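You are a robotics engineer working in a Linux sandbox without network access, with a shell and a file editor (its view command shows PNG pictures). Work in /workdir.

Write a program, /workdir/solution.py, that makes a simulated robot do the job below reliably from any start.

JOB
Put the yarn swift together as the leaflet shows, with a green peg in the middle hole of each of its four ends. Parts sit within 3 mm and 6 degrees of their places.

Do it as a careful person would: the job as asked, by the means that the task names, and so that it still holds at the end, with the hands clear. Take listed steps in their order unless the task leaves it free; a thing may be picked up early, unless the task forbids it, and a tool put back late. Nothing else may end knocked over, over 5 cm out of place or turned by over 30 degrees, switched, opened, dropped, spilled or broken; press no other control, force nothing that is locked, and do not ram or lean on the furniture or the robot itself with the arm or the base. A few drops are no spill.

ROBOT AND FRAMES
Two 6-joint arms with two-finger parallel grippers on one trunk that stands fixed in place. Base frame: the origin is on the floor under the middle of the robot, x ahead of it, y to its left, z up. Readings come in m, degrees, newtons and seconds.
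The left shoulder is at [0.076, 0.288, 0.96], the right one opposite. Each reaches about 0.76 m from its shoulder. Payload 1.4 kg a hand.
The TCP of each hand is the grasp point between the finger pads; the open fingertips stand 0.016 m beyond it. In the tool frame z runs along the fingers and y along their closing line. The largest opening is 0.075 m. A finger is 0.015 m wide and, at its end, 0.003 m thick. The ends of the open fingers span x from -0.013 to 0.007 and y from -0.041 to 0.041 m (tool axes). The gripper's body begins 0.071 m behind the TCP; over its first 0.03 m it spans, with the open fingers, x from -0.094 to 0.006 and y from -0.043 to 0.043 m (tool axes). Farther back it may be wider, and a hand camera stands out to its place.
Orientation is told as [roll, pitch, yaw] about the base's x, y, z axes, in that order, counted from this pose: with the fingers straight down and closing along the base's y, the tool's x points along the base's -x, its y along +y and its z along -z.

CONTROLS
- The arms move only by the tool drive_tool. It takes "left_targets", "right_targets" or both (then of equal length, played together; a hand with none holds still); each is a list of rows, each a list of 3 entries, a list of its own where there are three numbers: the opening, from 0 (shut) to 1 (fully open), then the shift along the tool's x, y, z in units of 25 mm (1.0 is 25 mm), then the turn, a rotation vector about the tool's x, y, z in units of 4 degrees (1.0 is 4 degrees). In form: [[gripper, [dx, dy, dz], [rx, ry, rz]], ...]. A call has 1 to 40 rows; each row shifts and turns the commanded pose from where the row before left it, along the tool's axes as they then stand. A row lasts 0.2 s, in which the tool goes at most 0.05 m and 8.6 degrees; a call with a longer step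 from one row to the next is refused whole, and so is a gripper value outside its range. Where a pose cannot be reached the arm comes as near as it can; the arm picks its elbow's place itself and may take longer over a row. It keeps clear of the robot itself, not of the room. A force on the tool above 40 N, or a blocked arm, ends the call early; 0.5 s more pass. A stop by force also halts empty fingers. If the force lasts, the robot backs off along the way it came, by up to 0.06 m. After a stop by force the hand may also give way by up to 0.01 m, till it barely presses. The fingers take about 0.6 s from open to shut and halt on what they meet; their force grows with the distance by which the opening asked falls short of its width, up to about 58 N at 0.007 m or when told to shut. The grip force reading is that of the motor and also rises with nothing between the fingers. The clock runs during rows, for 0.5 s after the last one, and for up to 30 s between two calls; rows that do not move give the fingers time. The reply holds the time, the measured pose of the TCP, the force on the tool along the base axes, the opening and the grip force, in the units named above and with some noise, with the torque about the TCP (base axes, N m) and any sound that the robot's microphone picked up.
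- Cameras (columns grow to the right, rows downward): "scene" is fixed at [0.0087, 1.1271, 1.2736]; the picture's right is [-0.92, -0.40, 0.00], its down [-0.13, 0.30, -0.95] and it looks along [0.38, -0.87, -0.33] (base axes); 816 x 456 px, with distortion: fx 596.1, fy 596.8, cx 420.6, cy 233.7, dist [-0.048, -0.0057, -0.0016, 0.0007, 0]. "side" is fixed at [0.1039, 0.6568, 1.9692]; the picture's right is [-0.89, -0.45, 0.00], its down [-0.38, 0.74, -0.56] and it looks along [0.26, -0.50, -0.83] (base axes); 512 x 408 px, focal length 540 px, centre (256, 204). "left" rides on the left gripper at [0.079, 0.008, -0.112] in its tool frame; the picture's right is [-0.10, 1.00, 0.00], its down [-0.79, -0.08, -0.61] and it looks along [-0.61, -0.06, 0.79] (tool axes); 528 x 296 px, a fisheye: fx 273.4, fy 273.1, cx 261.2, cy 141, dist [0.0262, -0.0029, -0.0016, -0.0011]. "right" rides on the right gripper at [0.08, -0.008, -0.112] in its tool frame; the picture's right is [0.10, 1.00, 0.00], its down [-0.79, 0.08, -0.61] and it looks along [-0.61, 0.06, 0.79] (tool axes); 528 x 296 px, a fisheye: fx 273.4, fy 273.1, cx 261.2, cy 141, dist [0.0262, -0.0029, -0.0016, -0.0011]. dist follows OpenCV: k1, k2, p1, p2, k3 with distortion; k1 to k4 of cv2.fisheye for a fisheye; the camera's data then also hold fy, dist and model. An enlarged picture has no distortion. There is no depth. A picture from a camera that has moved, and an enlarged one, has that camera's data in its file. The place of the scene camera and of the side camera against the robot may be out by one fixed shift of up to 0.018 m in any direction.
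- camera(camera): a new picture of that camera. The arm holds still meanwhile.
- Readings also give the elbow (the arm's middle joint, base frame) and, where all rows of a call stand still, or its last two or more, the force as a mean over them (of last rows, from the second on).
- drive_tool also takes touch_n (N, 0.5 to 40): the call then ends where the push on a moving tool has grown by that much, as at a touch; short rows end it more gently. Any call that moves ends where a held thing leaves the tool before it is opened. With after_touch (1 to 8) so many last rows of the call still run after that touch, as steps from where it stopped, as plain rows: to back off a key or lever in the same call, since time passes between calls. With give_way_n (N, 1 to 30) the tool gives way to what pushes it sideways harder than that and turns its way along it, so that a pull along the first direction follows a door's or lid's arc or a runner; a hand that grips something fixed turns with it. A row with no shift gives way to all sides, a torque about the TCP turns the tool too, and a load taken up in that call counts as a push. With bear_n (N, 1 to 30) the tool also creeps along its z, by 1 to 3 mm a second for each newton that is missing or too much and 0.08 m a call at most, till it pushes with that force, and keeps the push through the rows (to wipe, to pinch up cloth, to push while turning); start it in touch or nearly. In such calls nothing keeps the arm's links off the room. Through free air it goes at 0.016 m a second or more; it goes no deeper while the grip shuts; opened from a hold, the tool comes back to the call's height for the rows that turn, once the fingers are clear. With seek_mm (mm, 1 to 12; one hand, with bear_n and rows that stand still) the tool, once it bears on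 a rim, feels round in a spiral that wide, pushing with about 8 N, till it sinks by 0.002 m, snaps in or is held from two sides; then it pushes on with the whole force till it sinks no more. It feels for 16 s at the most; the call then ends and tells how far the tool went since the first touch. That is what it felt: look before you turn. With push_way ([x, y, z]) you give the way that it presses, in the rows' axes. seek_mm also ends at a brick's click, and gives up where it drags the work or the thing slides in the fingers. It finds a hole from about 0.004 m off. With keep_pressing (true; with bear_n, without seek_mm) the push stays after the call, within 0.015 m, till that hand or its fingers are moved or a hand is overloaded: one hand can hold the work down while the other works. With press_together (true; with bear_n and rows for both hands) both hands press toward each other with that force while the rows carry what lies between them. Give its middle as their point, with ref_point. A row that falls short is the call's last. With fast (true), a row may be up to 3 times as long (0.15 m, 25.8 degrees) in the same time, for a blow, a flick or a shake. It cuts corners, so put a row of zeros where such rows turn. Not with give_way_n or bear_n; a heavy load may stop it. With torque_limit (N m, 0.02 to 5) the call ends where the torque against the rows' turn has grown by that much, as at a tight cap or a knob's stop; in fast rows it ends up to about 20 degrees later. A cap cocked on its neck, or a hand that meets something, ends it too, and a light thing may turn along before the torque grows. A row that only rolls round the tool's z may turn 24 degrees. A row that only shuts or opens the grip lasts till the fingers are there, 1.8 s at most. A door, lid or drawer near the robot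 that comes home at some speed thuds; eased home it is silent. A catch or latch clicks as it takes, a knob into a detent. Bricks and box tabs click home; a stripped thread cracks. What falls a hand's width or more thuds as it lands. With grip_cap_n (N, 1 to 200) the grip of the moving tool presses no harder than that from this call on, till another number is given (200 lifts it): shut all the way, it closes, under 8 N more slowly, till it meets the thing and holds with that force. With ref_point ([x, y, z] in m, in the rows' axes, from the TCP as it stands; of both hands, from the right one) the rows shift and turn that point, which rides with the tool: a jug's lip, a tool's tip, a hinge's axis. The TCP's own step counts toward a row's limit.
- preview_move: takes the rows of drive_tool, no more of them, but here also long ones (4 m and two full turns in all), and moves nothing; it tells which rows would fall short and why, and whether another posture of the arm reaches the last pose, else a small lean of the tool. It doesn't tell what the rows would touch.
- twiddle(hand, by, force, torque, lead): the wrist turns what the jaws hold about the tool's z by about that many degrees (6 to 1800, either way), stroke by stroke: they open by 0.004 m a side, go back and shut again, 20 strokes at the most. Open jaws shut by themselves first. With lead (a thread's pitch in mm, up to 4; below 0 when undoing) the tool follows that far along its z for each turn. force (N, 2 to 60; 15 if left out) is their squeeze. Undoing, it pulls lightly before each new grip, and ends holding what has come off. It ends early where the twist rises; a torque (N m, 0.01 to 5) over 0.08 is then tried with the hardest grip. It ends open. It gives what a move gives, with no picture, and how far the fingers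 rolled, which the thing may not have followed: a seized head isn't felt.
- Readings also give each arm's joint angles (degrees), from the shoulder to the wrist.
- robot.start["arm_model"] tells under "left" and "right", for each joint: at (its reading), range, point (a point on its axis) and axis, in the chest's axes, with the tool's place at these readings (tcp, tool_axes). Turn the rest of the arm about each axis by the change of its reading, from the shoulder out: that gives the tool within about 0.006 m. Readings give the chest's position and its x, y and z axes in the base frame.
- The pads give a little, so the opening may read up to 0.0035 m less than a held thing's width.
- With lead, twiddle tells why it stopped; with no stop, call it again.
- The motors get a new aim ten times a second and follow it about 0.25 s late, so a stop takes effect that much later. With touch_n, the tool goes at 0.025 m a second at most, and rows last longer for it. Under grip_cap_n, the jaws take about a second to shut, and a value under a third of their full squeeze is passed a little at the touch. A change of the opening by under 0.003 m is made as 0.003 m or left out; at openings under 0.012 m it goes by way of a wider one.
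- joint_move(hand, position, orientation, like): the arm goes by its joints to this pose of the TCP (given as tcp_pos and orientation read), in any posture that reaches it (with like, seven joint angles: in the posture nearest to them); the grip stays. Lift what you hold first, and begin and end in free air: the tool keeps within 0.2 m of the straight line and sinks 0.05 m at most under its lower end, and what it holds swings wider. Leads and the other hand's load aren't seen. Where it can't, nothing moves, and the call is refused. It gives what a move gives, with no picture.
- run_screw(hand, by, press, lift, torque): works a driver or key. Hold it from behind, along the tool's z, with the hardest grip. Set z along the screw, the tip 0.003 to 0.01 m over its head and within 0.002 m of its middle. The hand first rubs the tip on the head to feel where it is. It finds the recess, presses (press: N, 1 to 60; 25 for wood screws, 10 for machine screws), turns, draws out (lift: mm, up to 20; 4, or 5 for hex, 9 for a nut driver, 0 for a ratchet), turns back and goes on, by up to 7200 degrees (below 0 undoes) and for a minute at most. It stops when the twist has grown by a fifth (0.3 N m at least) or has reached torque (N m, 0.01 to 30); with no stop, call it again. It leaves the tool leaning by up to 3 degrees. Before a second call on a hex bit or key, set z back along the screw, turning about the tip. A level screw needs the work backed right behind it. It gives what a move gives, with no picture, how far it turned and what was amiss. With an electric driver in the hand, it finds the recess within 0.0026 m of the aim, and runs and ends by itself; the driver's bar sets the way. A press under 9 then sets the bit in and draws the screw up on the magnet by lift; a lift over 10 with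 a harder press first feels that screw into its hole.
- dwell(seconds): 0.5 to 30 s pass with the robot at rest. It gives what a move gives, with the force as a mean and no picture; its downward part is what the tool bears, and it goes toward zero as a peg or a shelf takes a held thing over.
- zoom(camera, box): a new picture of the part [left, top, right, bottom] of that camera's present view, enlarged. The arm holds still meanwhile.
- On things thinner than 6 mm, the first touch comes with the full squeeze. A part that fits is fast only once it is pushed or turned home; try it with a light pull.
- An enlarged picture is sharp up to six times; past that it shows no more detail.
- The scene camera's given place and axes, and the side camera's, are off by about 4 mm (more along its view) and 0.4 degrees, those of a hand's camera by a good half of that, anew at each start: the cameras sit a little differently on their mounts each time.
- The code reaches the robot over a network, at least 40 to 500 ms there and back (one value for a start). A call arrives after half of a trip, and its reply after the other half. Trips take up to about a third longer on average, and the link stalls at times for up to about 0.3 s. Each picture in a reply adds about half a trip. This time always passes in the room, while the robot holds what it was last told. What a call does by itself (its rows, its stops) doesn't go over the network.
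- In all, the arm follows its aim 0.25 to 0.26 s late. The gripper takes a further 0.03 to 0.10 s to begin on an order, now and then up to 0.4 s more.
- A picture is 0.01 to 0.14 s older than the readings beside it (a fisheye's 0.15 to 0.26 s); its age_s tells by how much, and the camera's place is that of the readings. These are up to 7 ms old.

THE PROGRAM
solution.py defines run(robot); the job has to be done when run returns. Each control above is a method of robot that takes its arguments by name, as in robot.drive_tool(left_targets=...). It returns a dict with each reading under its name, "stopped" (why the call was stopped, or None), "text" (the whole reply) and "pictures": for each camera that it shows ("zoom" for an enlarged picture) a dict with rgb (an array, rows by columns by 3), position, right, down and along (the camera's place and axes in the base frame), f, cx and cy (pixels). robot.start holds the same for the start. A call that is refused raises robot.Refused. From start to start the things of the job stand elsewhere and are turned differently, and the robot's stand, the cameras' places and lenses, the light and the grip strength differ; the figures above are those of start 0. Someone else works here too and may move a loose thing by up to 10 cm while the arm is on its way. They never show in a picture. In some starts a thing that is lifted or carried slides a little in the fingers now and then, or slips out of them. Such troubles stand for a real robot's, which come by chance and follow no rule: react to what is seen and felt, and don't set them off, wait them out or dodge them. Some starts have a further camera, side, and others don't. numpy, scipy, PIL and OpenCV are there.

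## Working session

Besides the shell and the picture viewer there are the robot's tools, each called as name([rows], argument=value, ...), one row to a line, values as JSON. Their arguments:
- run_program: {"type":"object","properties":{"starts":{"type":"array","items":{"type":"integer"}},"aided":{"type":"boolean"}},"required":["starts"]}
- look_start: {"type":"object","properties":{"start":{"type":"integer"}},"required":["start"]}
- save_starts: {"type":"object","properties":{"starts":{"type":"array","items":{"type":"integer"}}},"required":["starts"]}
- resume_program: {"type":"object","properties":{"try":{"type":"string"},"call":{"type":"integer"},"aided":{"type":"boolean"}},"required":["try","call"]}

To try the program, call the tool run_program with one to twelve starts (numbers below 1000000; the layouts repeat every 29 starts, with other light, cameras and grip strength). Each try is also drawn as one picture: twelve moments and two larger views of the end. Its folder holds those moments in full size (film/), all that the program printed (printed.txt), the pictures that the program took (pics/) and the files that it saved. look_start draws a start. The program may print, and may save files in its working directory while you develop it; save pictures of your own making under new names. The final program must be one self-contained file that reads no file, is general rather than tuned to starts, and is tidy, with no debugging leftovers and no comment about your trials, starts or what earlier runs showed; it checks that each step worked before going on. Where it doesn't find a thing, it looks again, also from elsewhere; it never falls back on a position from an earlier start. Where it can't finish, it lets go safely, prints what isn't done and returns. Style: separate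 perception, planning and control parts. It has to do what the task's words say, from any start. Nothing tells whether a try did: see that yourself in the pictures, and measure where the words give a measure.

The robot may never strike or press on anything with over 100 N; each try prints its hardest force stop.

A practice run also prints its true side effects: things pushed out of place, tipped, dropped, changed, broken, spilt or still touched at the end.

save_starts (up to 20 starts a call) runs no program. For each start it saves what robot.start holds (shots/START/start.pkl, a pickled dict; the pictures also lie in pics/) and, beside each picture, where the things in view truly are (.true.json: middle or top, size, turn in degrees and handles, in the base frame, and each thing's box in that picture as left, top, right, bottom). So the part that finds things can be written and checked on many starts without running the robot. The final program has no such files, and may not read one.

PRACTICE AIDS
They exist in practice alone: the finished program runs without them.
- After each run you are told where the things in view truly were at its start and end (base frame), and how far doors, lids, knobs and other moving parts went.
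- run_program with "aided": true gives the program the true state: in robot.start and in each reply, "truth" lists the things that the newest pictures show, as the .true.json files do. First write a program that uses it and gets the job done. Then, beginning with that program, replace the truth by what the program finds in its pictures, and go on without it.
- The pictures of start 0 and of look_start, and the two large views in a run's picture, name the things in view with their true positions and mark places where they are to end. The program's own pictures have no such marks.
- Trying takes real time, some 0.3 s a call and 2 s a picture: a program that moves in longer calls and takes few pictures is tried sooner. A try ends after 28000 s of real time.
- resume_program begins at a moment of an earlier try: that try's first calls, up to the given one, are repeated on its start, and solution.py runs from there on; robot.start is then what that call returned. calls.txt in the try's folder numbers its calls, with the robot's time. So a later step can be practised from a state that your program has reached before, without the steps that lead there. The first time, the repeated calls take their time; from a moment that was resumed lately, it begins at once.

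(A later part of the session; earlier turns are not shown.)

```bash
cd /workdir; cat src/a_geometry.py; sed -n 1,330p src/b_perception.py
```

```text
"""Builds the yarn swift: base, cross foot, bearing disc, two arms, four pegs.

Every part is located by fitting its edge model to a hand camera's picture. The part in
the hand and the place where it belongs are measured in the same picture, so the arm's own
errors drop out. Lengths are in metres, angles in degrees unless a name says otherwise.
"""
import copy
import itertools
from dataclasses import dataclass, field, replace

import cv2
import numpy as np
from scipy.linalg import block_diag
from scipy.spatial.transform import Rotation

# ======================================================================================
# Geometry
# ======================================================================================

UP = np.array([0.0, 0.0, 1.0])
FINGERS_DOWN = np.diag([-1.0, 1.0, -1.0])


def rigid(rotation=np.eye(3), position=(0.0, 0.0, 0.0)):
    pose = np.eye(4)
    pose[:3, :3], pose[:3, 3] = rotation, position
    return pose


def inverse(pose):
    return np.linalg.inv(pose)


def carry(pose, points):
    """The points, given in the pose's frame, in the frame that the pose is given in."""
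    return np.asarray(points, float) @ pose[:3, :3].T + pose[:3, 3]


def shift(x=0.0, y=0.0, z=0.0):
    return rigid(position=(x, y, z))


def turn(axis, degrees):
    vector = np.zeros(3)
    vector["xyz".index(axis)] = np.radians(degrees)
    return rigid(cv2.Rodrigues(vector)[0])


def twist(vector):
    """The pose made of a shift (first three entries) and a rotation vector in radians."""
    return rigid(cv2.Rodrigues(np.asarray(vector[3:], float))[0], vector[:3])


def untwist(pose):
    return np.r_[pose[:3, 3], Rotation.from_matrix(pose[:3, :3]).as_rotvec()]


def swayed(pivot, vector):
    """The motion that shifts the pivot and turns about it, along the room's axes."""
    return shift(*pivot) @ twist(vector) @ shift(*-pivot)


def sway_between(first, second):
    return np.r_[second[:3, 3] - first[:3, 3], untwist(second @ inverse(first))[3:]]


def level(x, y, z, yaw=0.0):
    return shift(x, y, z) @ turn("z", yaw)


def raised(pose, height):
    return shift(z=height) @ pose


def pointing(tilt):
    """A tool frame whose fingers lean from straight down toward +x by tilt."""
    return turn("y", -tilt) @ rigid(FINGERS_DOWN)


def yaw_of(pose):
    return np.degrees(np.arctan2(pose[1, 0], pose[0, 0]))


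def lean_of(pose):
    """The angle between the pose's z axis and the vertical, either way up."""
    return np.degrees(np.arccos(min(1.0, abs(pose[2, 2]))))


def wrap(angle, period=360.0):
    return (angle + period / 2) % period - period / 2


def unit(vectors):
    vectors = np.asarray(vectors, float)
    return vectors / (np.linalg.norm(vectors, axis=-1, keepdims=True) + 1e-12)


def apart(first, second):
    """Distance and angle between two poses."""
    step = untwist(inverse(first) @ second)
    return np.linalg.norm(step[:3]), np.degrees(np.linalg.norm(step[3:]))


def spread(xy, z, lean, yaw):
    """Standard deviations of a pose, from millimetres and degrees."""
    return np.r_[np.r_[np.ones(2) * xy, z] / 1000, np.radians(np.r_[np.ones(2) * lean, yaw])]


# ======================================================================================
# The robot
# ======================================================================================

ARM_ROOT = {"left": np.array([0.06, 0.3, 0.96]), "right": np.array([0.06, -0.3, 0.96])}
SHOULDER_OUT, UPPER_ARM, FOREARM, WRIST_DROP = 0.02, 0.264, (0.245, 0.06), 0.074
TCP_FROM_WRIST = np.array([-0.044, 0.0, -0.1662])
CAMERA_PLACE = np.array([0.079, 0.0, -0.112])   # in the tool frame
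JOINT_RANGE = np.array([[-140, 140], [-48, 118], [16, 175], [-88, 88], [-88, 88], [-118, 118]])
JOINT_STIFFNESS = np.array([160, 160, 160, 30, 30, 30])     # newton metres a radian
JOINT_PLAY = np.array([0.08, 0.33, 0.13, 0.1, 0.12, 0.06])  # by which friction makes a joint trail its aim
FULL_OPENING = 0.075


def forward(side, joints):
    """The tool pose at these joint angles: swing, shoulder, elbow, pitch, roll, twist."""
    swing, shoulder, elbow, pitch, roll, spin = joints
    return (level(*ARM_ROOT[side], swing) @ shift(SHOULDER_OUT) @ turn("y", shoulder)
            @ shift(z=UPPER_ARM) @ turn("y", elbow - 90) @ shift(FOREARM[0], 0, FOREARM[1])
            @ turn("y", pitch - 90) @ shift(z=-WRIST_DROP) @ turn("x", roll) @ turn("z", spin)
            @ rigid(FINGERS_DOWN, TCP_FROM_WRIST))


def joints_of(side, poses):
    """Joint angles for one or many tool poses, and how far each is from a stretched arm."""
    hand = poses[..., :3, :3] @ FINGERS_DOWN
    wrist = poses[..., :3, 3] - hand @ TCP_FROM_WRIST - ARM_ROOT[side]
    swing = np.arctan2(wrist[..., 1], wrist[..., 0])
    c, s = np.cos(swing), np.sin(swing)
    outward = c[..., None] * hand[..., 0, :] + s[..., None] * hand[..., 1, :]
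    across = c[..., None] * hand[..., 1, :] - s[..., None] * hand[..., 0, :]
    slope = np.arctan2(outward[..., 2], hand[..., 2, 2])
    roll = np.arcsin(np.clip(-across[..., 2], -1, 1))
    spin = np.arctan2(across[..., 0], across[..., 1])
    out = np.hypot(wrist[..., 0], wrist[..., 1]) - SHOULDER_OUT + WRIST_DROP * np.sin(slope)
    up = wrist[..., 2] + WRIST_DROP * np.cos(slope)
    span, forearm = np.hypot(out, up), np.hypot(*FOREARM)
    bend = np.arccos(np.clip((span**2 - UPPER_ARM**2 - forearm**2) / (2 * UPPER_ARM * forearm), -1, 1))
    shoulder = np.arctan2(out, up) - np.arctan2(forearm * np.sin(bend), UPPER_ARM + forearm * np.cos(bend))
    elbow = bend + np.arctan2(FOREARM[1], FOREARM[0])
    joints = np.stack([swing, shoulder, elbow, np.pi + slope - shoulder - elbow, roll, spin], axis=-1)
    return np.degrees(joints), UPPER_ARM + forearm - span


class ArmModel:
    """An arm's kinematics and its errors (degrees and millimetres), as far as its camera has revealed them.

    Joint offsets and shifts of tool and base last; a small sway of the tool comes and goes with the posture.
    """
    OFFSETS, TOOL, BASE, SWAY = slice(0, 6), slice(6, 9), slice(9, 12), slice(12, 18)

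    def __init__(self, side):
        self.side, self.errors = side, np.zeros(18)

    def _parts(self, errors):
        sway = twist(errors[self.SWAY] * spread(1, 1, 1, 1))
        return errors[self.OFFSETS], shift(*errors[self.TOOL] / 1000), sway[:3, :3], sway[:3, 3] + errors[self.BASE] / 1000

    def true_pose(self, read, change=0.0):
        offsets, tool, rotation, displacement = self._parts(self.errors + change)
        pose = forward(self.side, joints_of(self.side, read)[0] + offsets) @ tool
        return rigid(rotation @ pose[:3, :3], pose[:3, 3] + displacement)

    def read_joints(self, poses):
        offsets, tool, rotation, displacement = self._parts(self.errors)
        poses = np.array(poses)
        poses[..., :3, :3], poses[..., :3, 3] = rotation.T @ poses[..., :3, :3], poses[..., :3, 3] - displacement
        joints, slack = joints_of(self.side, poses @ inverse(tool))
        return joints - offsets, slack

    def read_pose(self, pose):
        return forward(self.side, self.read_joints(pose)[0])

    def joint_errors(self, read):
        """By how much the true joint angles differ from their readings at this pose."""
        return joints_of(self.side, self.true_pose(read))[0] - joints_of(self.side, read)[0]

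    def margin(self, poses):
        """The room left at each pose, true or as read: degrees to a joint's stop, or millimetres of stretch."""
        joints, slack = (np.array(both) for both in zip(self.read_joints(poses), joints_of(self.side, poses)))
        room = np.minimum(joints - JOINT_RANGE[:, 0], JOINT_RANGE[:, 1] - joints)
        return np.minimum(room.min(axis=-1), 1000 * slack).min(axis=0)

    def sensitivity(self, read):
        """How the tool's true pose changes with each of the errors."""
        pose, steps = self.true_pose(read), np.eye(len(self.errors))
        return np.array([sway_between(pose, self.true_pose(read, 0.01 * step)) / 0.01 for step in steps]).T


# A finger's cross-sections along the tool's z: (z, rear x, front x, thickness).
FINGER_SECTIONS = [(0.016, -0.013, 0.005, 0.003), (0.0, -0.022, 0.006, 0.007),
                   (-0.02, -0.036, 0.006, 0.014), (-0.058, -0.08, 0.006, 0.029),
                   (-0.075, -0.094, 0.006, 0.029)]
PALM = ((-0.094, -0.048, -0.2), (0.006, 0.048, -0.064))


def corners(low, high):
    return np.array(list(itertools.product(*zip(low, high))), float)


def gripper_hulls(opening):
    """Convex pieces of the gripper in the tool frame, each as its corner points."""
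    hulls = [corners(*PALM)]
    for sign in (-1, 1):
        rings = [[(x, sign * (opening / 2 + y), z) for x in (rear, front) for y in (0, thick)]
                 for z, rear, front, thick in FINGER_SECTIONS]
        hulls += [np.array(a + b) for a, b in zip(rings, rings[1:])]
    return hulls


def gripper_points(opening):
    """Points on the fingers, and on the palm, wrist and camera, in the tool frame."""
    z, rear, front, thick = np.array(FINGER_SECTIONS[::-1]).T
    fingers = [(x, sign * (opening / 2 + y), height)
               for height in np.arange(0.016, -0.07, -0.006) for sign in (-1, 1)
               for x in np.linspace(np.interp(height, z, rear), np.interp(height, z, front), 5)
               for y in (0, np.interp(height, z, thick))]
    palm = itertools.product(np.linspace(-0.094, 0.006, 7), np.linspace(-0.048, 0.048, 7),
                             np.linspace(-0.27, -0.064, 10))
    camera = itertools.product(np.linspace(0.02, 0.096, 6), (-0.022, 0, 0.022), (-0.128, -0.112, -0.096))
    return np.array(fingers), np.array(list(palm) + list(camera))


# ======================================================================================
# The parts
# ======================================================================================

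TABLE = 0.74
BAR_WIDTH, BAR_HEIGHT, NOTCH_WIDTH, NOTCH_BEVEL = 0.034, 0.018, 0.0346, 0.0015
FOOT_LENGTH, ARM_LENGTH = 0.24, 0.32
BORE_RADIUS, HOLE_RADIUS, HOLE_OFFSETS = 0.0053, 0.005, (0.07, 0.105, 0.14)
PIN_RADIUS, PIN_TOP, PIN_BEVEL = 0.005, 0.051, 0.002
DISC_RADIUS, DISC_HEIGHT, DISC_BEVEL = 0.024, 0.012, 0.001
PEG_RADIUS, PEG_LENGTH, TENON_RADIUS, TENON_LENGTH = 0.0079, 0.085, 0.0048, 0.017
BOARD_SIZE, RAIL_TOP, SOCKET_TOP = (0.33, 0.25, 0.006), 0.014, 0.024

WOOD, DARK, GREEN, SHADED, WHITE, SLATE, STEEL = range(7)
EDGE = np.dtype([("point", float, 3), ("tangent", float, 3), ("face", float, 3),
                 ("other_face", float, 3), ("colour", int), ("hole", bool), ("kind", int)])


def edge_samples(points, tangents, face, other_face, colour, hole=False):
    """Points along an edge between two faces; edges between like faces are of one kind."""
    samples = np.zeros(len(points), EDGE)
    for name, value in zip(EDGE.names, (points, tangents, face, other_face, colour, hole)):
        samples[name] = value
    samples["kind"] = hash((colour, *np.round(np.r_[samples["face"][0], samples["other_face"][0]], 2)))
    return samples


def straight_edge(start, end, face, other_face, colour, spacing=0.002):
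    start, run = np.asarray(start, float), np.subtract(end, start)
    count = max(1, round(np.linalg.norm(run) / spacing))
    shares = (np.arange(count)[:, None] + 0.5) / count
    return edge_samples(start + shares * run, unit(run), face, other_face, colour)


def round_edge(centre, radius, face, other_face, colour, hole=False):
    """A circle about z; each of its two faces is given as (radial, axial) normal."""
    count = int(np.clip(radius / (0.00015 if colour in (GREEN, SHADED) else 0.00025), 20, 72))
    angles = (np.arange(count) + 0.5) * 2 * np.pi / count
    radial = np.c_[np.cos(angles), np.sin(angles), 0 * angles]
    normals = [unit(out * radial + up * UP) for out, up in (face, other_face)]
    return edge_samples(centre + radius * radial, np.cross(UP, radial), *normals, colour, hole)


def hole_rims(x, radius, bottom, top, colour):
    return [round_edge((x, 0, z), radius, (0, way), (-1, 0), colour, hole=True)
            for z, way in ((bottom, -1), (top, 1))]


@dataclass(eq=False)
class Shape:
    """Sharp edges, and the solids (boxes, and cylinders about z) that a part is made of."""
    colour: int
    edges: np.ndarray
    boxes: list = field(default_factory=list)        # (low corner, high corner)
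    cylinders: list = field(default_factory=list)    # (radius, bottom, top, colour)

    def bounds(self):
        return self.edges["point"].min(axis=0), self.edges["point"].max(axis=0)

    def outline(self, eye):
        """The edges, with the lines at which the cylinders curve out of sight."""
        pieces, distance = [self.edges], np.hypot(eye[0], eye[1])
        toward = unit([eye[0], eye[1], 0.0])
        for (radius, bottom, top, colour), sign in itertools.product(self.cylinders, (-1, 1)):
            if distance > radius:
                share = radius / distance
                out = share * toward + sign * np.sqrt(1 - share**2) * np.cross(UP, toward)
                pieces.append(straight_edge(radius * out + bottom * UP, radius * out + top * UP,
                                            unit(out + 0.2 * toward), unit(out - 0.2 * toward),
                                            colour, spacing=0.001))
        return np.concatenate(pieces)

    def distance(self, points):
        """How far each point is from the part; below zero inside it."""
        gaps = [np.maximum(low - points, points - high) for low, high in self.boxes]
        gaps += [np.c_[np.hypot(points[:, 0], points[:, 1]) - radius,
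                       np.maximum(bottom - points[:, 2], points[:, 2] - top)]
                 for radius, bottom, top, _ in self.cylinders]
        return np.min([np.linalg.norm(np.maximum(gap, 0), axis=1) + np.minimum(gap.max(axis=1), 0)
                       for gap in gaps], axis=0)

    def hides(self, points, eye):
        """Whether the sight line from each point to the eye passes through the part."""
        rays = eye - points
        rays[abs(rays) < 1e-9] = 1e-9
        hidden = np.zeros(len(points), bool)
        for low, high in self.boxes:
            a, b = (low - points) / rays, (high - points) / rays
            enter, leave = np.minimum(a, b).max(axis=1), np.maximum(a, b).min(axis=1)
            hidden |= (leave > np.maximum(enter, 0)) & (enter < 1)
        for radius, bottom, top, _ in self.cylinders:
            square = (rays[:, :2]**2).sum(axis=1)
            middle = -(points[:, :2] * rays[:, :2]).sum(axis=1) / square
            half = middle**2 - ((points[:, :2]**2).sum(axis=1) - radius**2) / square
            root = np.sqrt(np.maximum(half, 0))
            a, b = (bottom - points[:, 2]) / rays[:, 2], (top - points[:, 2]) / rays[:, 2]
            enter = np.maximum(middle - root, np.minimum(a, b))
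            leave = np.minimum(middle + root, np.maximum(a, b))
            hidden |= (half > 0) & (leave > np.maximum(enter, 0)) & (enter < 1)
        return hidden


def bar_shape(length, colour, notch_up, holes=(), pin=False):
    """A bar along x with a half-lap notch; the origin is the middle of the notch's floor."""
< truncated lines 336-436 >
    grey = ramp(np.hypot(red, blue), 0.22, 0.12)
    return grey * ramp(light, 0.25, 0.5) if colour == WHITE else grey * ramp(light, 1.0, 0.5)


def likenesses(rgb, colours):
    """The likeness of each column of pixels to its own colour class."""
    like = np.zeros(rgb.shape[:2])
    for colour in set(colours):
        like[:, colours == colour] = likeness(rgb[:, colours == colour], colour)
    return like


def whiteness(rgb):
    """Like the white class, but only where it is well lit."""
    return likeness(rgb, WHITE) * ramp(rgb[..., 1], 0.55, 0.9)


def camera_pose(shot):
    axes = np.array([shot["right"], shot["down"], shot["along"]]).T
    left, _, right = np.linalg.svd(axes)
    return rigid(left @ right, shot["position"])


class Picture:
    """An enlarged, distortion-free picture of a hand camera, placed in the room."""

    def __init__(self, shot, mount, tool, doubt, opening, gains=None):
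        self.tool, self.pose, self.doubt = tool, tool @ mount, doubt
        self.focal, self.centre = shot["f"], np.array([shot["cx"], shot["cy"]]) - 0.5
        raw = cv2.GaussianBlur(shot["rgb"].astype(np.float32), (0, 0), 0.6)
        self.size = np.array(raw.shape[1::-1])
        gripper = np.zeros(raw.shape[:2], np.uint8)
        for hull in gripper_hulls(opening):
            outline = np.clip(self.project(carry(tool, hull))[0], -1e5, 1e5)
            cv2.fillConvexPoly(gripper, cv2.convexHull(outline.round().astype(np.int32)), 1)
        self.gains = self._white_balance(raw, gripper) if gains is None else gains
        self.rgb = raw * self.gains
        margin = 2 * int(0.012 * self.focal) + 1
        self.clear = 1.0 - cv2.dilate(gripper, np.ones((margin, margin), np.uint8)).astype(np.float32)

    @staticmethod
    def _white_balance(raw, gripper):
        """Gains that make the grey fingers neutral and the brightest wide grey surface 1."""
        fingers = raw[cv2.erode(gripper, np.ones((25, 25), np.uint8)) > 0]
        fingers = fingers[fingers[:, 1] <= np.percentile(fingers[:, 1], 70)]
        gains = GRIPPER_GREY / np.median(fingers, axis=0)
        seen = (raw * gains)[(gripper == 0) & (whiteness(raw * gains) > 0.5)]
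        if len(seen) > 0.1 * gripper.size:
            gains = gains / np.percentile(seen[:, 1], 70)
        return gains.astype(np.float32)

    @property
    def eye(self):
        return self.pose[:3, 3]

    def moved(self, motion):
        other = copy.copy(self)
        other.tool, other.pose = motion @ self.tool, motion @ self.pose
        return other

    def project(self, points):
        """Pixels and depths of points of the room."""
        local = (points - self.eye) @ self.pose[:3, :3]
        depth = local[..., 2]
        return local[..., :2] / np.maximum(depth, 0.005)[..., None] * self.focal + self.centre, depth

    def remoteness(self, point):
        """How far a point seems to shift over the table for each radian that the camera errs."""
        sight = self.eye - point
        return np.linalg.norm(sight) / max(unit(sight)[2], 0.4)

    def sample(self, image, pixels):
        pixels = pixels.astype(np.float32)
        return cv2.remap(image, pixels[..., 0], pixels[..., 1], cv2.INTER_LINEAR)

    def shows(self, points, border=2.0):
        pixels, depth = self.project(points)
        inside = (depth > 0.02) & np.all((pixels > border) & (pixels < self.size - 1 - border), axis=-1)
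        return inside & (self.sample(self.clear, pixels[None])[0] > 0.99)

    def from_above(self, image, height):
        """The image laid on the level plane at this height, and where the plane is in view."""
        x, y = np.meshgrid(MAP_X, MAP_Y, indexing="ij")
        pixels, depth = self.project(np.stack([x, y, np.full_like(x, height)], axis=-1))
        seen = (self.sample(self.clear, pixels) > 0.99) & (depth > 0.02)
        return self.sample(image.astype(np.float32), pixels), seen.astype(np.float32)


@dataclass
class Item:
    """A part at a pose; spread tells how far it may be from there."""
    shape: Shape
    pose: np.ndarray
    spread: np.ndarray = field(default_factory=lambda: spread(5, 3, 2, 4))
    held: bool = False
    pivot: np.ndarray = field(default_factory=lambda: np.zeros(3))  # the point that it would turn about
    support: float = 0.0    # the share of its outline that the picture bears out
    merit: float = 0.0      # edge points borne out around its middle, less those that are not
    seen: int = 0           # outline points in view
    remoteness: float = 0.0     # of the view that it was seen in
    leaning: np.ndarray = None  # the further step, in its own axes, that the picture alone asks for
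    doubt: np.ndarray = None    # the covariance of that step

    @property
    def place(self):
        return self.pose[:3, 3]

    @property
    def reach(self):
        """How far from the item's edges to look for those of the picture."""
        if self.held:
            return 1.6 * self.spread[2]
        return np.clip(1.6 * self.spread[1], 0.004, 0.03 if self.shape is BOARD else 0.014 if self.shape.boxes else 0.01)

    @property
    def found(self):
        return self.seen >= 25 and self.support >= 0.55

    def moved(self, motion):
        return replace(self, pose=motion @ self.pose)


def nearest_gap(points, things):
    return min([item.shape.distance(carry(inverse(item.pose), points)).min() for item in things], default=1.0)


def visible_edges(picture, item, scene):
    """The item's edge samples that the picture should show, with a flag for outline edges."""
    eye = carry(inverse(item.pose), picture.eye)
    edges = item.shape.outline(eye)
    sight = unit(eye - edges["point"])
    one, other = (edges["face"] * sight).sum(axis=1), (edges["other_face"] * sight).sum(axis=1)
    outline = (one * other < 0) & ~edges["hole"]
    steep = np.minimum(one, other) > np.where(edges["colour"] == SHADED, 0.08, 0.3)
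    keep = np.where(edges["hole"], one > 0.15, outline | steep)
    keep &= picture.shows(carry(item.pose, edges["point"]))
    edges, outline = edges[keep], outline[keep]
    lifted = edges["point"] + 0.0002 * (edges["face"] + edges["other_face"])
    lifted[edges["hole"]] += 0.002 * edges["face"][edges["hole"]]
    keep = np.ones(len(edges), bool)
    for body in scene:
        local = inverse(body.pose)
        keep &= ~body.shape.hides(carry(local @ item.pose, lifted), carry(local, picture.eye))
    return edges[keep], outline[keep]


def edge_frames(picture, pose, edges):
    """Each edge sample's pixel, its direction there, and the outward direction across it."""
    points, rotation = carry(pose, edges["point"]), pose[:3, :3]
    pixels = picture.project(points)[0]
    along = unit(picture.project(points + 1e-4 * edges["tangent"] @ rotation.T)[0] - pixels)
    outward = np.where(edges["hole"][:, None], edges["other_face"], edges["face"] + edges["other_face"])
    lean = picture.project(points + 1e-4 * outward @ rotation.T)[0] - pixels
    across = along[:, ::-1] * (1, -1)
    return pixels, along, across * np.where((across * lean).sum(axis=1) < 0, -1, 1)[:, None]


def slide(picture, items, scene, reach=0.024):
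    """How well the items' outlines show at best, and the motion over the table that brings them there."""
    samples = []
    for item in items:
        edges, outline = visible_edges(picture, item, scene)
        edges = edges[(outline | edges["hole"]) & (edges["colour"] == item.shape.colour)]
        samples.append((edges, carry(item.pose, edges["point"]), edge_frames(picture, item.pose, edges)[2]))
    edges, points, across = (np.concatenate(part) for part in zip(*samples))
    if len(edges) < 10:
        return 0.0, np.eye(4)
    edges, points, across = (part[::1 + len(part) // 120] for part in (edges, points, across))
    steps = np.arange(-reach, reach + 0.001, 0.002)
    shifts = np.array(list(itertools.product(steps, steps, [0.0])))
    best = (-1.0, None)
    for yaw in np.arange(-6, 6.1, 1.5) if items[0].shape.boxes else [0.0]:
        turned = swayed(items[0].place, np.radians([0, 0, 0, 0, 0, yaw]))
        pixels = picture.project(carry(turned, points) + shifts[:, None])[0]
        inner, outer = (picture.sample(picture.rgb, pixels + way * across) for way in (-2.5, 2.5))
        lighter = inner.mean(axis=2) - outer.mean(axis=2)
        contrast = np.linalg.norm(inner - outer, axis=2) / (0.15 + np.minimum(inner, outer).mean(axis=2))
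        kind = np.where(edges["hole"], lighter > 0, 1.3 - likenesses(outer, edges["colour"]))
        score = np.sqrt(np.minimum(contrast, 0.4)) * kind * likenesses(inner, edges["colour"])
        score = (score * picture.sample(picture.clear, pixels)).mean(axis=1)
        score *= 1 - 0.15 * np.linalg.norm(shifts, axis=1) / reach - 0.01 * abs(yaw)
        if score.max() > best[0]:
            best = score.max(), shift(*shifts[score.argmax()]) @ turned
    return best


@dataclass
class Match:
    """Edge samples of a part, each with the picture's edge that was found for it."""
    edges: np.ndarray
    outline: np.ndarray     # whether the sample is on the part's outline
    targets: np.ndarray     # pixels
    across: np.ndarray
    valid: np.ndarray
    likeness: np.ndarray    # of the pixels on the part's side
    contrast: np.ndarray


def match_edges(picture, pose, edges, outline, reach):
    """For each edge sample, the best fitting image edge within reach pixels across it."""
    pixels, along, across = edge_frames(picture, pose, edges)
    steps = np.arange(-reach - 2, reach + 2.01, 0.5)
    track = pixels[:, None] + steps[:, None] * across[:, None]
    colours = sum(picture.sample(picture.rgb, track + side * along[:, None]) for side in (-1, 0, 1)) / 3
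    clear = picture.sample(picture.clear, track) > 0.99
    like = likenesses(colours.swapaxes(0, 1), edges["colour"]).T
    slope = np.linalg.norm(colours[:, 2:] - colours[:, :-2], axis=2)[:, 2:-2]
    light = colours.mean(axis=2)
    inner, outer = like[:, :-8], like[:, 8:]
    darker = light[:, :-8] - light[:, 8:]
    kind = np.where(outline[:, None], 1.15 - outer, 0.3)
    kind[(outline & (edges["colour"] == SHADED))[:, None] & (outer > 0.5)] = 0.0
    kind = np.where(edges["hole"][:, None], darker > 0, kind) * (inner + 0.05)
    here = slope[:, 1:-1]
    contrast = here / (0.15 + np.minimum(light[:, :-8], light[:, 8:]))
    peak = (here >= slope[:, :-2]) & (here >= slope[:, 2:]) & (contrast > 0.035) & clear[:, 4:-4]
    score = peak * np.sqrt(contrast) * kind * np.exp(-(steps[4:-4] / reach)**2)
    best, rows = score.argmax(axis=1), np.arange(len(edges))
    before, at, after = (slope[rows, best + k] for k in range(3))
    offset = steps[best + 4] + 0.25 * (before - after) / np.minimum(before - 2 * at + after, -1e-9)
    valid = (score[rows, best] > 0) & (abs(offset) < reach + 1)
    targets = pixels + np.where(valid, offset, 0)[:, None] * across
    return Match(edges, outline, targets, across, valid, inner[rows, best], contrast[rows, best])


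def edge_equations(picture, points, match):
    """Pixel misses, and how they change as each point moves through the room."""
    (pixels, depth), targets, across = picture.project(points), match.targets, match.across
    slant = (pixels - picture.centre) / picture.focal
    gradient = np.c_[across, -(across * slant).sum(axis=1)] * (picture.focal / depth)[:, None]
    return ((pixels - targets) * across).sum(axis=1), gradient @ picture.pose[:3, :3].T


def lever(pose, points, gradient):
    return np.c_[gradient @ pose[:3, :3], np.cross(points - pose[:3, 3], gradient) @ pose[:3, :3]]


def shared_errors(match, points):
    """Ways in which many edge samples err alike, one to a column, each at its usual size in pixels.

    Blur and shadow shift whole edges, above all those on the table, and a peg's flats alter its girth.
    """
    edges = match.edges
    kinds = edges["kind"][:, None] == np.unique(edges["kind"])
    on_table = points[:, 2] < TABLE + 0.002
    girth = (edges["colour"] == GREEN) & (abs(edges["tangent"][:, 2]) > 0.9)
    return np.c_[kinds * np.where(on_table, 0.6, 0.25)[:, None], 0.25 * match.outline, girth]


def fit(picture, items, others=()):
    """Moves the camera and the items, each within its doubt, until their edges match.

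    Others only hide things. Returns the corrected picture and the moved items.
    """
    prior = block_diag(np.linalg.inv(picture.doubt), *[np.diag(item.spread**-2) for item in items])
    state = np.zeros(len(prior))

    def placed():
        sway = swayed(picture.tool[:3, 3], state[:6])
        return picture.moved(sway), [
            replace(item, pose=(sway if item.held else np.eye(4)) @ item.pose @ swayed(item.pivot, own),
                    support=0.0, seen=0)
            for item, own in zip(items, state[6:].reshape(-1, 6))]

    widest = np.array([item.reach * picture.focal / np.linalg.norm(item.place - picture.eye)
                       for item in items]).clip(3, 40)
    for radii in np.round(np.vstack([widest, np.geomspace(widest, 2, 6), np.full(len(items), 2)])):
        view, current = placed()
        matches, evidence = {}, {}
        for k, item in enumerate(current):
            edges, outline = visible_edges(view, item, current + list(others))
            if len(edges):
                matches[k] = match_edges(view, item.pose, edges, outline, radii[k])
        for _ in range(3):
            normal, pull = prior.copy(), -prior @ state
            for k, match in matches.items():
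                points = carry(current[k].pose, match.edges["point"])
                miss, gradient = edge_equations(view, points, match)
                rows = np.c_[lever(shift(*view.tool[:3, 3]), points, gradient) * (0 if items[k].held else -1),
                             lever(current[k].pose @ shift(*items[k].pivot), points, gradient)]
                scale = max(0.5, radii[k] / 4)
                weight = match.valid / (1 + (miss / scale)**2)**1.5 / (4 * scale**2)
                shared = shared_errors(match, points)
                felt = shared.T * weight
                weighted = rows.T * weight - (felt @ rows).T @ np.linalg.solve(felt @ shared + np.eye(len(felt)), felt)
                columns = np.r_[:6, 6 * k + 6:6 * k + 12]
                normal[np.ix_(columns, columns)] += weighted @ rows
                pull[columns] -= weighted @ miss
                evidence[k] = weighted[6:] @ rows[:, 6:], -weighted[6:] @ miss
            state = state + np.linalg.solve(normal, pull)
            view, current = placed()
    view.doubt = np.linalg.inv(normal)[:6, :6]
    for k, (information, pull) in evidence.items():
        current[k].doubt = np.linalg.inv(information + np.diag(spread(50, 50, 30, 30)**-2))
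        current[k].leaning = current[k].doubt @ pull
        judge(view, current[k], matches[k])
    return view, current


def judge(picture, item, match):
    """Notes how well the picture bears the item out, by its weaker kind of edges."""
```

```bash
cd /workdir; sed -n 330,410p src/a_geometry.py; sed -n 1,32p src/b_perception.py
```

```text
            hidden |= (half > 0) & (leave > np.maximum(enter, 0)) & (enter < 1)
        return hidden


def bar_shape(length, colour, notch_up, holes=(), pin=False):
    """A bar along x with a half-lap notch; the origin is the middle of the notch's floor."""
    w, h, n, b = BAR_WIDTH / 2, BAR_HEIGHT / 2, NOTCH_WIDTH / 2, NOTCH_BEVEL
    way, end = (1 if notch_up else -1), length / 2
    half = [(end, -h), (end, h), (n + b, h), (n, h - b), (n, 0)]
    profile = np.array([(x, 0, way * z) for x, z in half + [(-x, z) for x, z in half[::-1]]])
    runs = np.roll(profile, -1, axis=0) - profile
    normals = way * unit(np.cross((0, 1, 0), runs))
    edges, side = [], np.array([0, w, 0])
    for i, (point, run, normal) in enumerate(zip(profile, runs, normals)):
        edges += [straight_edge(point + s * side, point + run + s * side, normal, (0, s, 0), colour)
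                  for s in (-1, 1)]
        if point[2] != 0:
            edges.append(straight_edge(point - side, point + side, normals[i - 1], normal, colour))
    for x in holes:
        edges += hole_rims(x, HOLE_RADIUS, -h, h, colour) + hole_rims(-x, HOLE_RADIUS, -h, h, colour)
    cylinders = []
    if pin:
        cylinders = [(PIN_RADIUS, 0.0, PIN_TOP - PIN_BEVEL, STEEL)]
        edges += [round_edge((0, 0, PIN_TOP - PIN_BEVEL), PIN_RADIUS, (1, 1), (1, 0), STEEL),
                  round_edge((0, 0, PIN_TOP), PIN_RADIUS - PIN_BEVEL, (0, 1), (1, 1), STEEL)]
    else:
        edges += hole_rims(0.0, BORE_RADIUS, *sorted((0.0, -way * h)), colour)
    blocks = [(-end, end, -h, 0), (n + b, end, 0, h), (-end, -n - b, 0, h),
              (n, n + b, 0, h - b), (-n - b, -n, 0, h - b)]
    boxes = [(np.array([x0, -w, min(way * z0, way * z1)]), np.array([x1, w, max(way * z0, way * z1)]))
             for x0, x1, z0, z1 in blocks]
    return Shape(colour, np.concatenate(edges), boxes, cylinders)


def disc_shape():
    """The bearing disc about z; the origin is its middle."""
    h, b, edges = DISC_HEIGHT / 2, DISC_BEVEL, []
    for way in (-1, 1):
        edges += [round_edge((0, 0, way * h), DISC_RADIUS - b, (0, way), (1, way), WHITE),
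                  round_edge((0, 0, way * (h - b)), DISC_RADIUS, (1, way), (1, 0), WHITE),
                  round_edge((0, 0, way * (h - b)), BORE_RADIUS, (0, way), (-1, 0), WHITE, hole=True)]
    return Shape(WHITE, np.concatenate(edges), cylinders=[(DISC_RADIUS, b - h, h - b, WHITE)])


def peg_shape(tenon):
    """A peg along z; the origin is the middle of its shoulder, with the tenon below."""
    b, tip, top = 0.001, 0.0015, SHADED if tenon else GREEN     # a peg in the hand has its top in the shade
    edges = [round_edge((0, 0, PEG_LENGTH), PEG_RADIUS - b, (0, 1), (1, 1), top),
             round_edge((0, 0, PEG_LENGTH - b), PEG_RADIUS, (1, 1), (1, 0), top),
             round_edge((0, 0, 0), PEG_RADIUS, (0, -1), (1, 0), GREEN)]
    cylinders = [(PEG_RADIUS, 0.0, PEG_LENGTH - b, GREEN)]
    if tenon:
        edges += [round_edge((0, 0, tip - TENON_LENGTH), TENON_RADIUS, (1, -1), (1, 0), WOOD),
                  round_edge((0, 0, -TENON_LENGTH), TENON_RADIUS - tip, (0, -1), (1, -1), WOOD)]
        cylinders.append((TENON_RADIUS, tip - TENON_LENGTH, 0.0, WOOD))
    return Shape(GREEN, np.concatenate(edges), cylinders=cylinders)


def board_shape():
    """The slate-coloured top of a parts board; the origin is its middle."""
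    x, y = BOARD_SIZE[0] / 2, BOARD_SIZE[1] / 2
    ring = np.array([(x, y, 0), (-x, y, 0), (-x, -y, 0), (x, -y, 0)])
    edges = [straight_edge(a, b, UP, unit(0.1 * unit(a + b) - UP), SLATE, spacing=0.005)
             for a, b in zip(ring, np.roll(ring, -1, axis=0))]
    return Shape(SLATE, np.concatenate(edges), [(np.array([-x, -y, -BOARD_SIZE[2]]), np.array([x, y, -0.001]))])


BASE = bar_shape(FOOT_LENGTH, DARK, True, pin=True)
FOOT = bar_shape(FOOT_LENGTH, DARK, False)
LOWER_ARM = bar_shape(ARM_LENGTH, WOOD, True, HOLE_OFFSETS)
UPPER_ARM_BAR = bar_shape(ARM_LENGTH, WOOD, False, HOLE_OFFSETS)
DISC, BOARD = disc_shape(), board_shape()
PEG, SEATED_PEG = peg_shape(tenon=True), peg_shape(tenon=False)
LYING = turn("y", 90)   # lays a peg on its side, with its top toward +x
SOCKET = Shape(SLATE, SEATED_PEG.edges, cylinders=[(0.01, BOARD_SIZE[2] - SOCKET_TOP, 0.0, SLATE)])
PEGS_SWEEP = Shape(GREEN, SEATED_PEG.edges, cylinders=[(HOLE_OFFSETS[1] + PEG_RADIUS, 0.0, PEG_LENGTH, GREEN)])


# ======================================================================================
# Perception
# ======================================================================================

GRIPPER_GREY = 0.25     # the fingers' brightness where the table's is 1
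SURE_SUPPORT, FARTHEST_VIEW = 0.76, 0.85    # what it takes to believe in a thing at first sight
MAP_STEP = 0.002
MAP_X, MAP_Y = np.arange(0.15, 0.95, MAP_STEP), np.arange(-0.75, 0.75, MAP_STEP)


def ramp(values, zero, one):
    return np.clip((values - zero) / (one - zero), 0, 1)


def likeness(rgb, colour):
    """How much each white-balanced pixel looks like the colour class, from 0 to 1."""
    logs = np.log(np.maximum(rgb, 0) + 0.01)
    red, blue, light = logs[..., 0] - logs[..., 1], logs[..., 2] - logs[..., 1], rgb[..., 1]
    if colour == WOOD:
        return ramp(blue, -0.1, -0.25) * ramp(red, -0.1, 0.03) * ramp(red + 0.35 * blue, 0.2, 0.12) \
            * ramp(light, 0.2, 0.35)
    if colour == DARK:
        return ramp(red, 0.05, 0.18) * ramp(red + 0.35 * blue, 0.04, 0.11) * ramp(light, 0.8, 0.55)
    if colour == GREEN:
        return ramp(red, -0.15, -0.35) * ramp(blue, -0.03, -0.15)
    if colour == SHADED:
        return np.maximum(likeness(rgb, GREEN), ramp(light, 0.34, 0.24))
    if colour == SLATE:
        return ramp(blue - red, -0.2, -0.05) * ramp(red, -0.35, -0.2) * ramp(light, 0.8, 0.6)
    grey = ramp(np.hypot(red, blue), 0.22, 0.12)
    return grey * ramp(light, 0.25, 0.5) if colour == WHITE else grey * ramp(light, 1.0, 0.5)
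```

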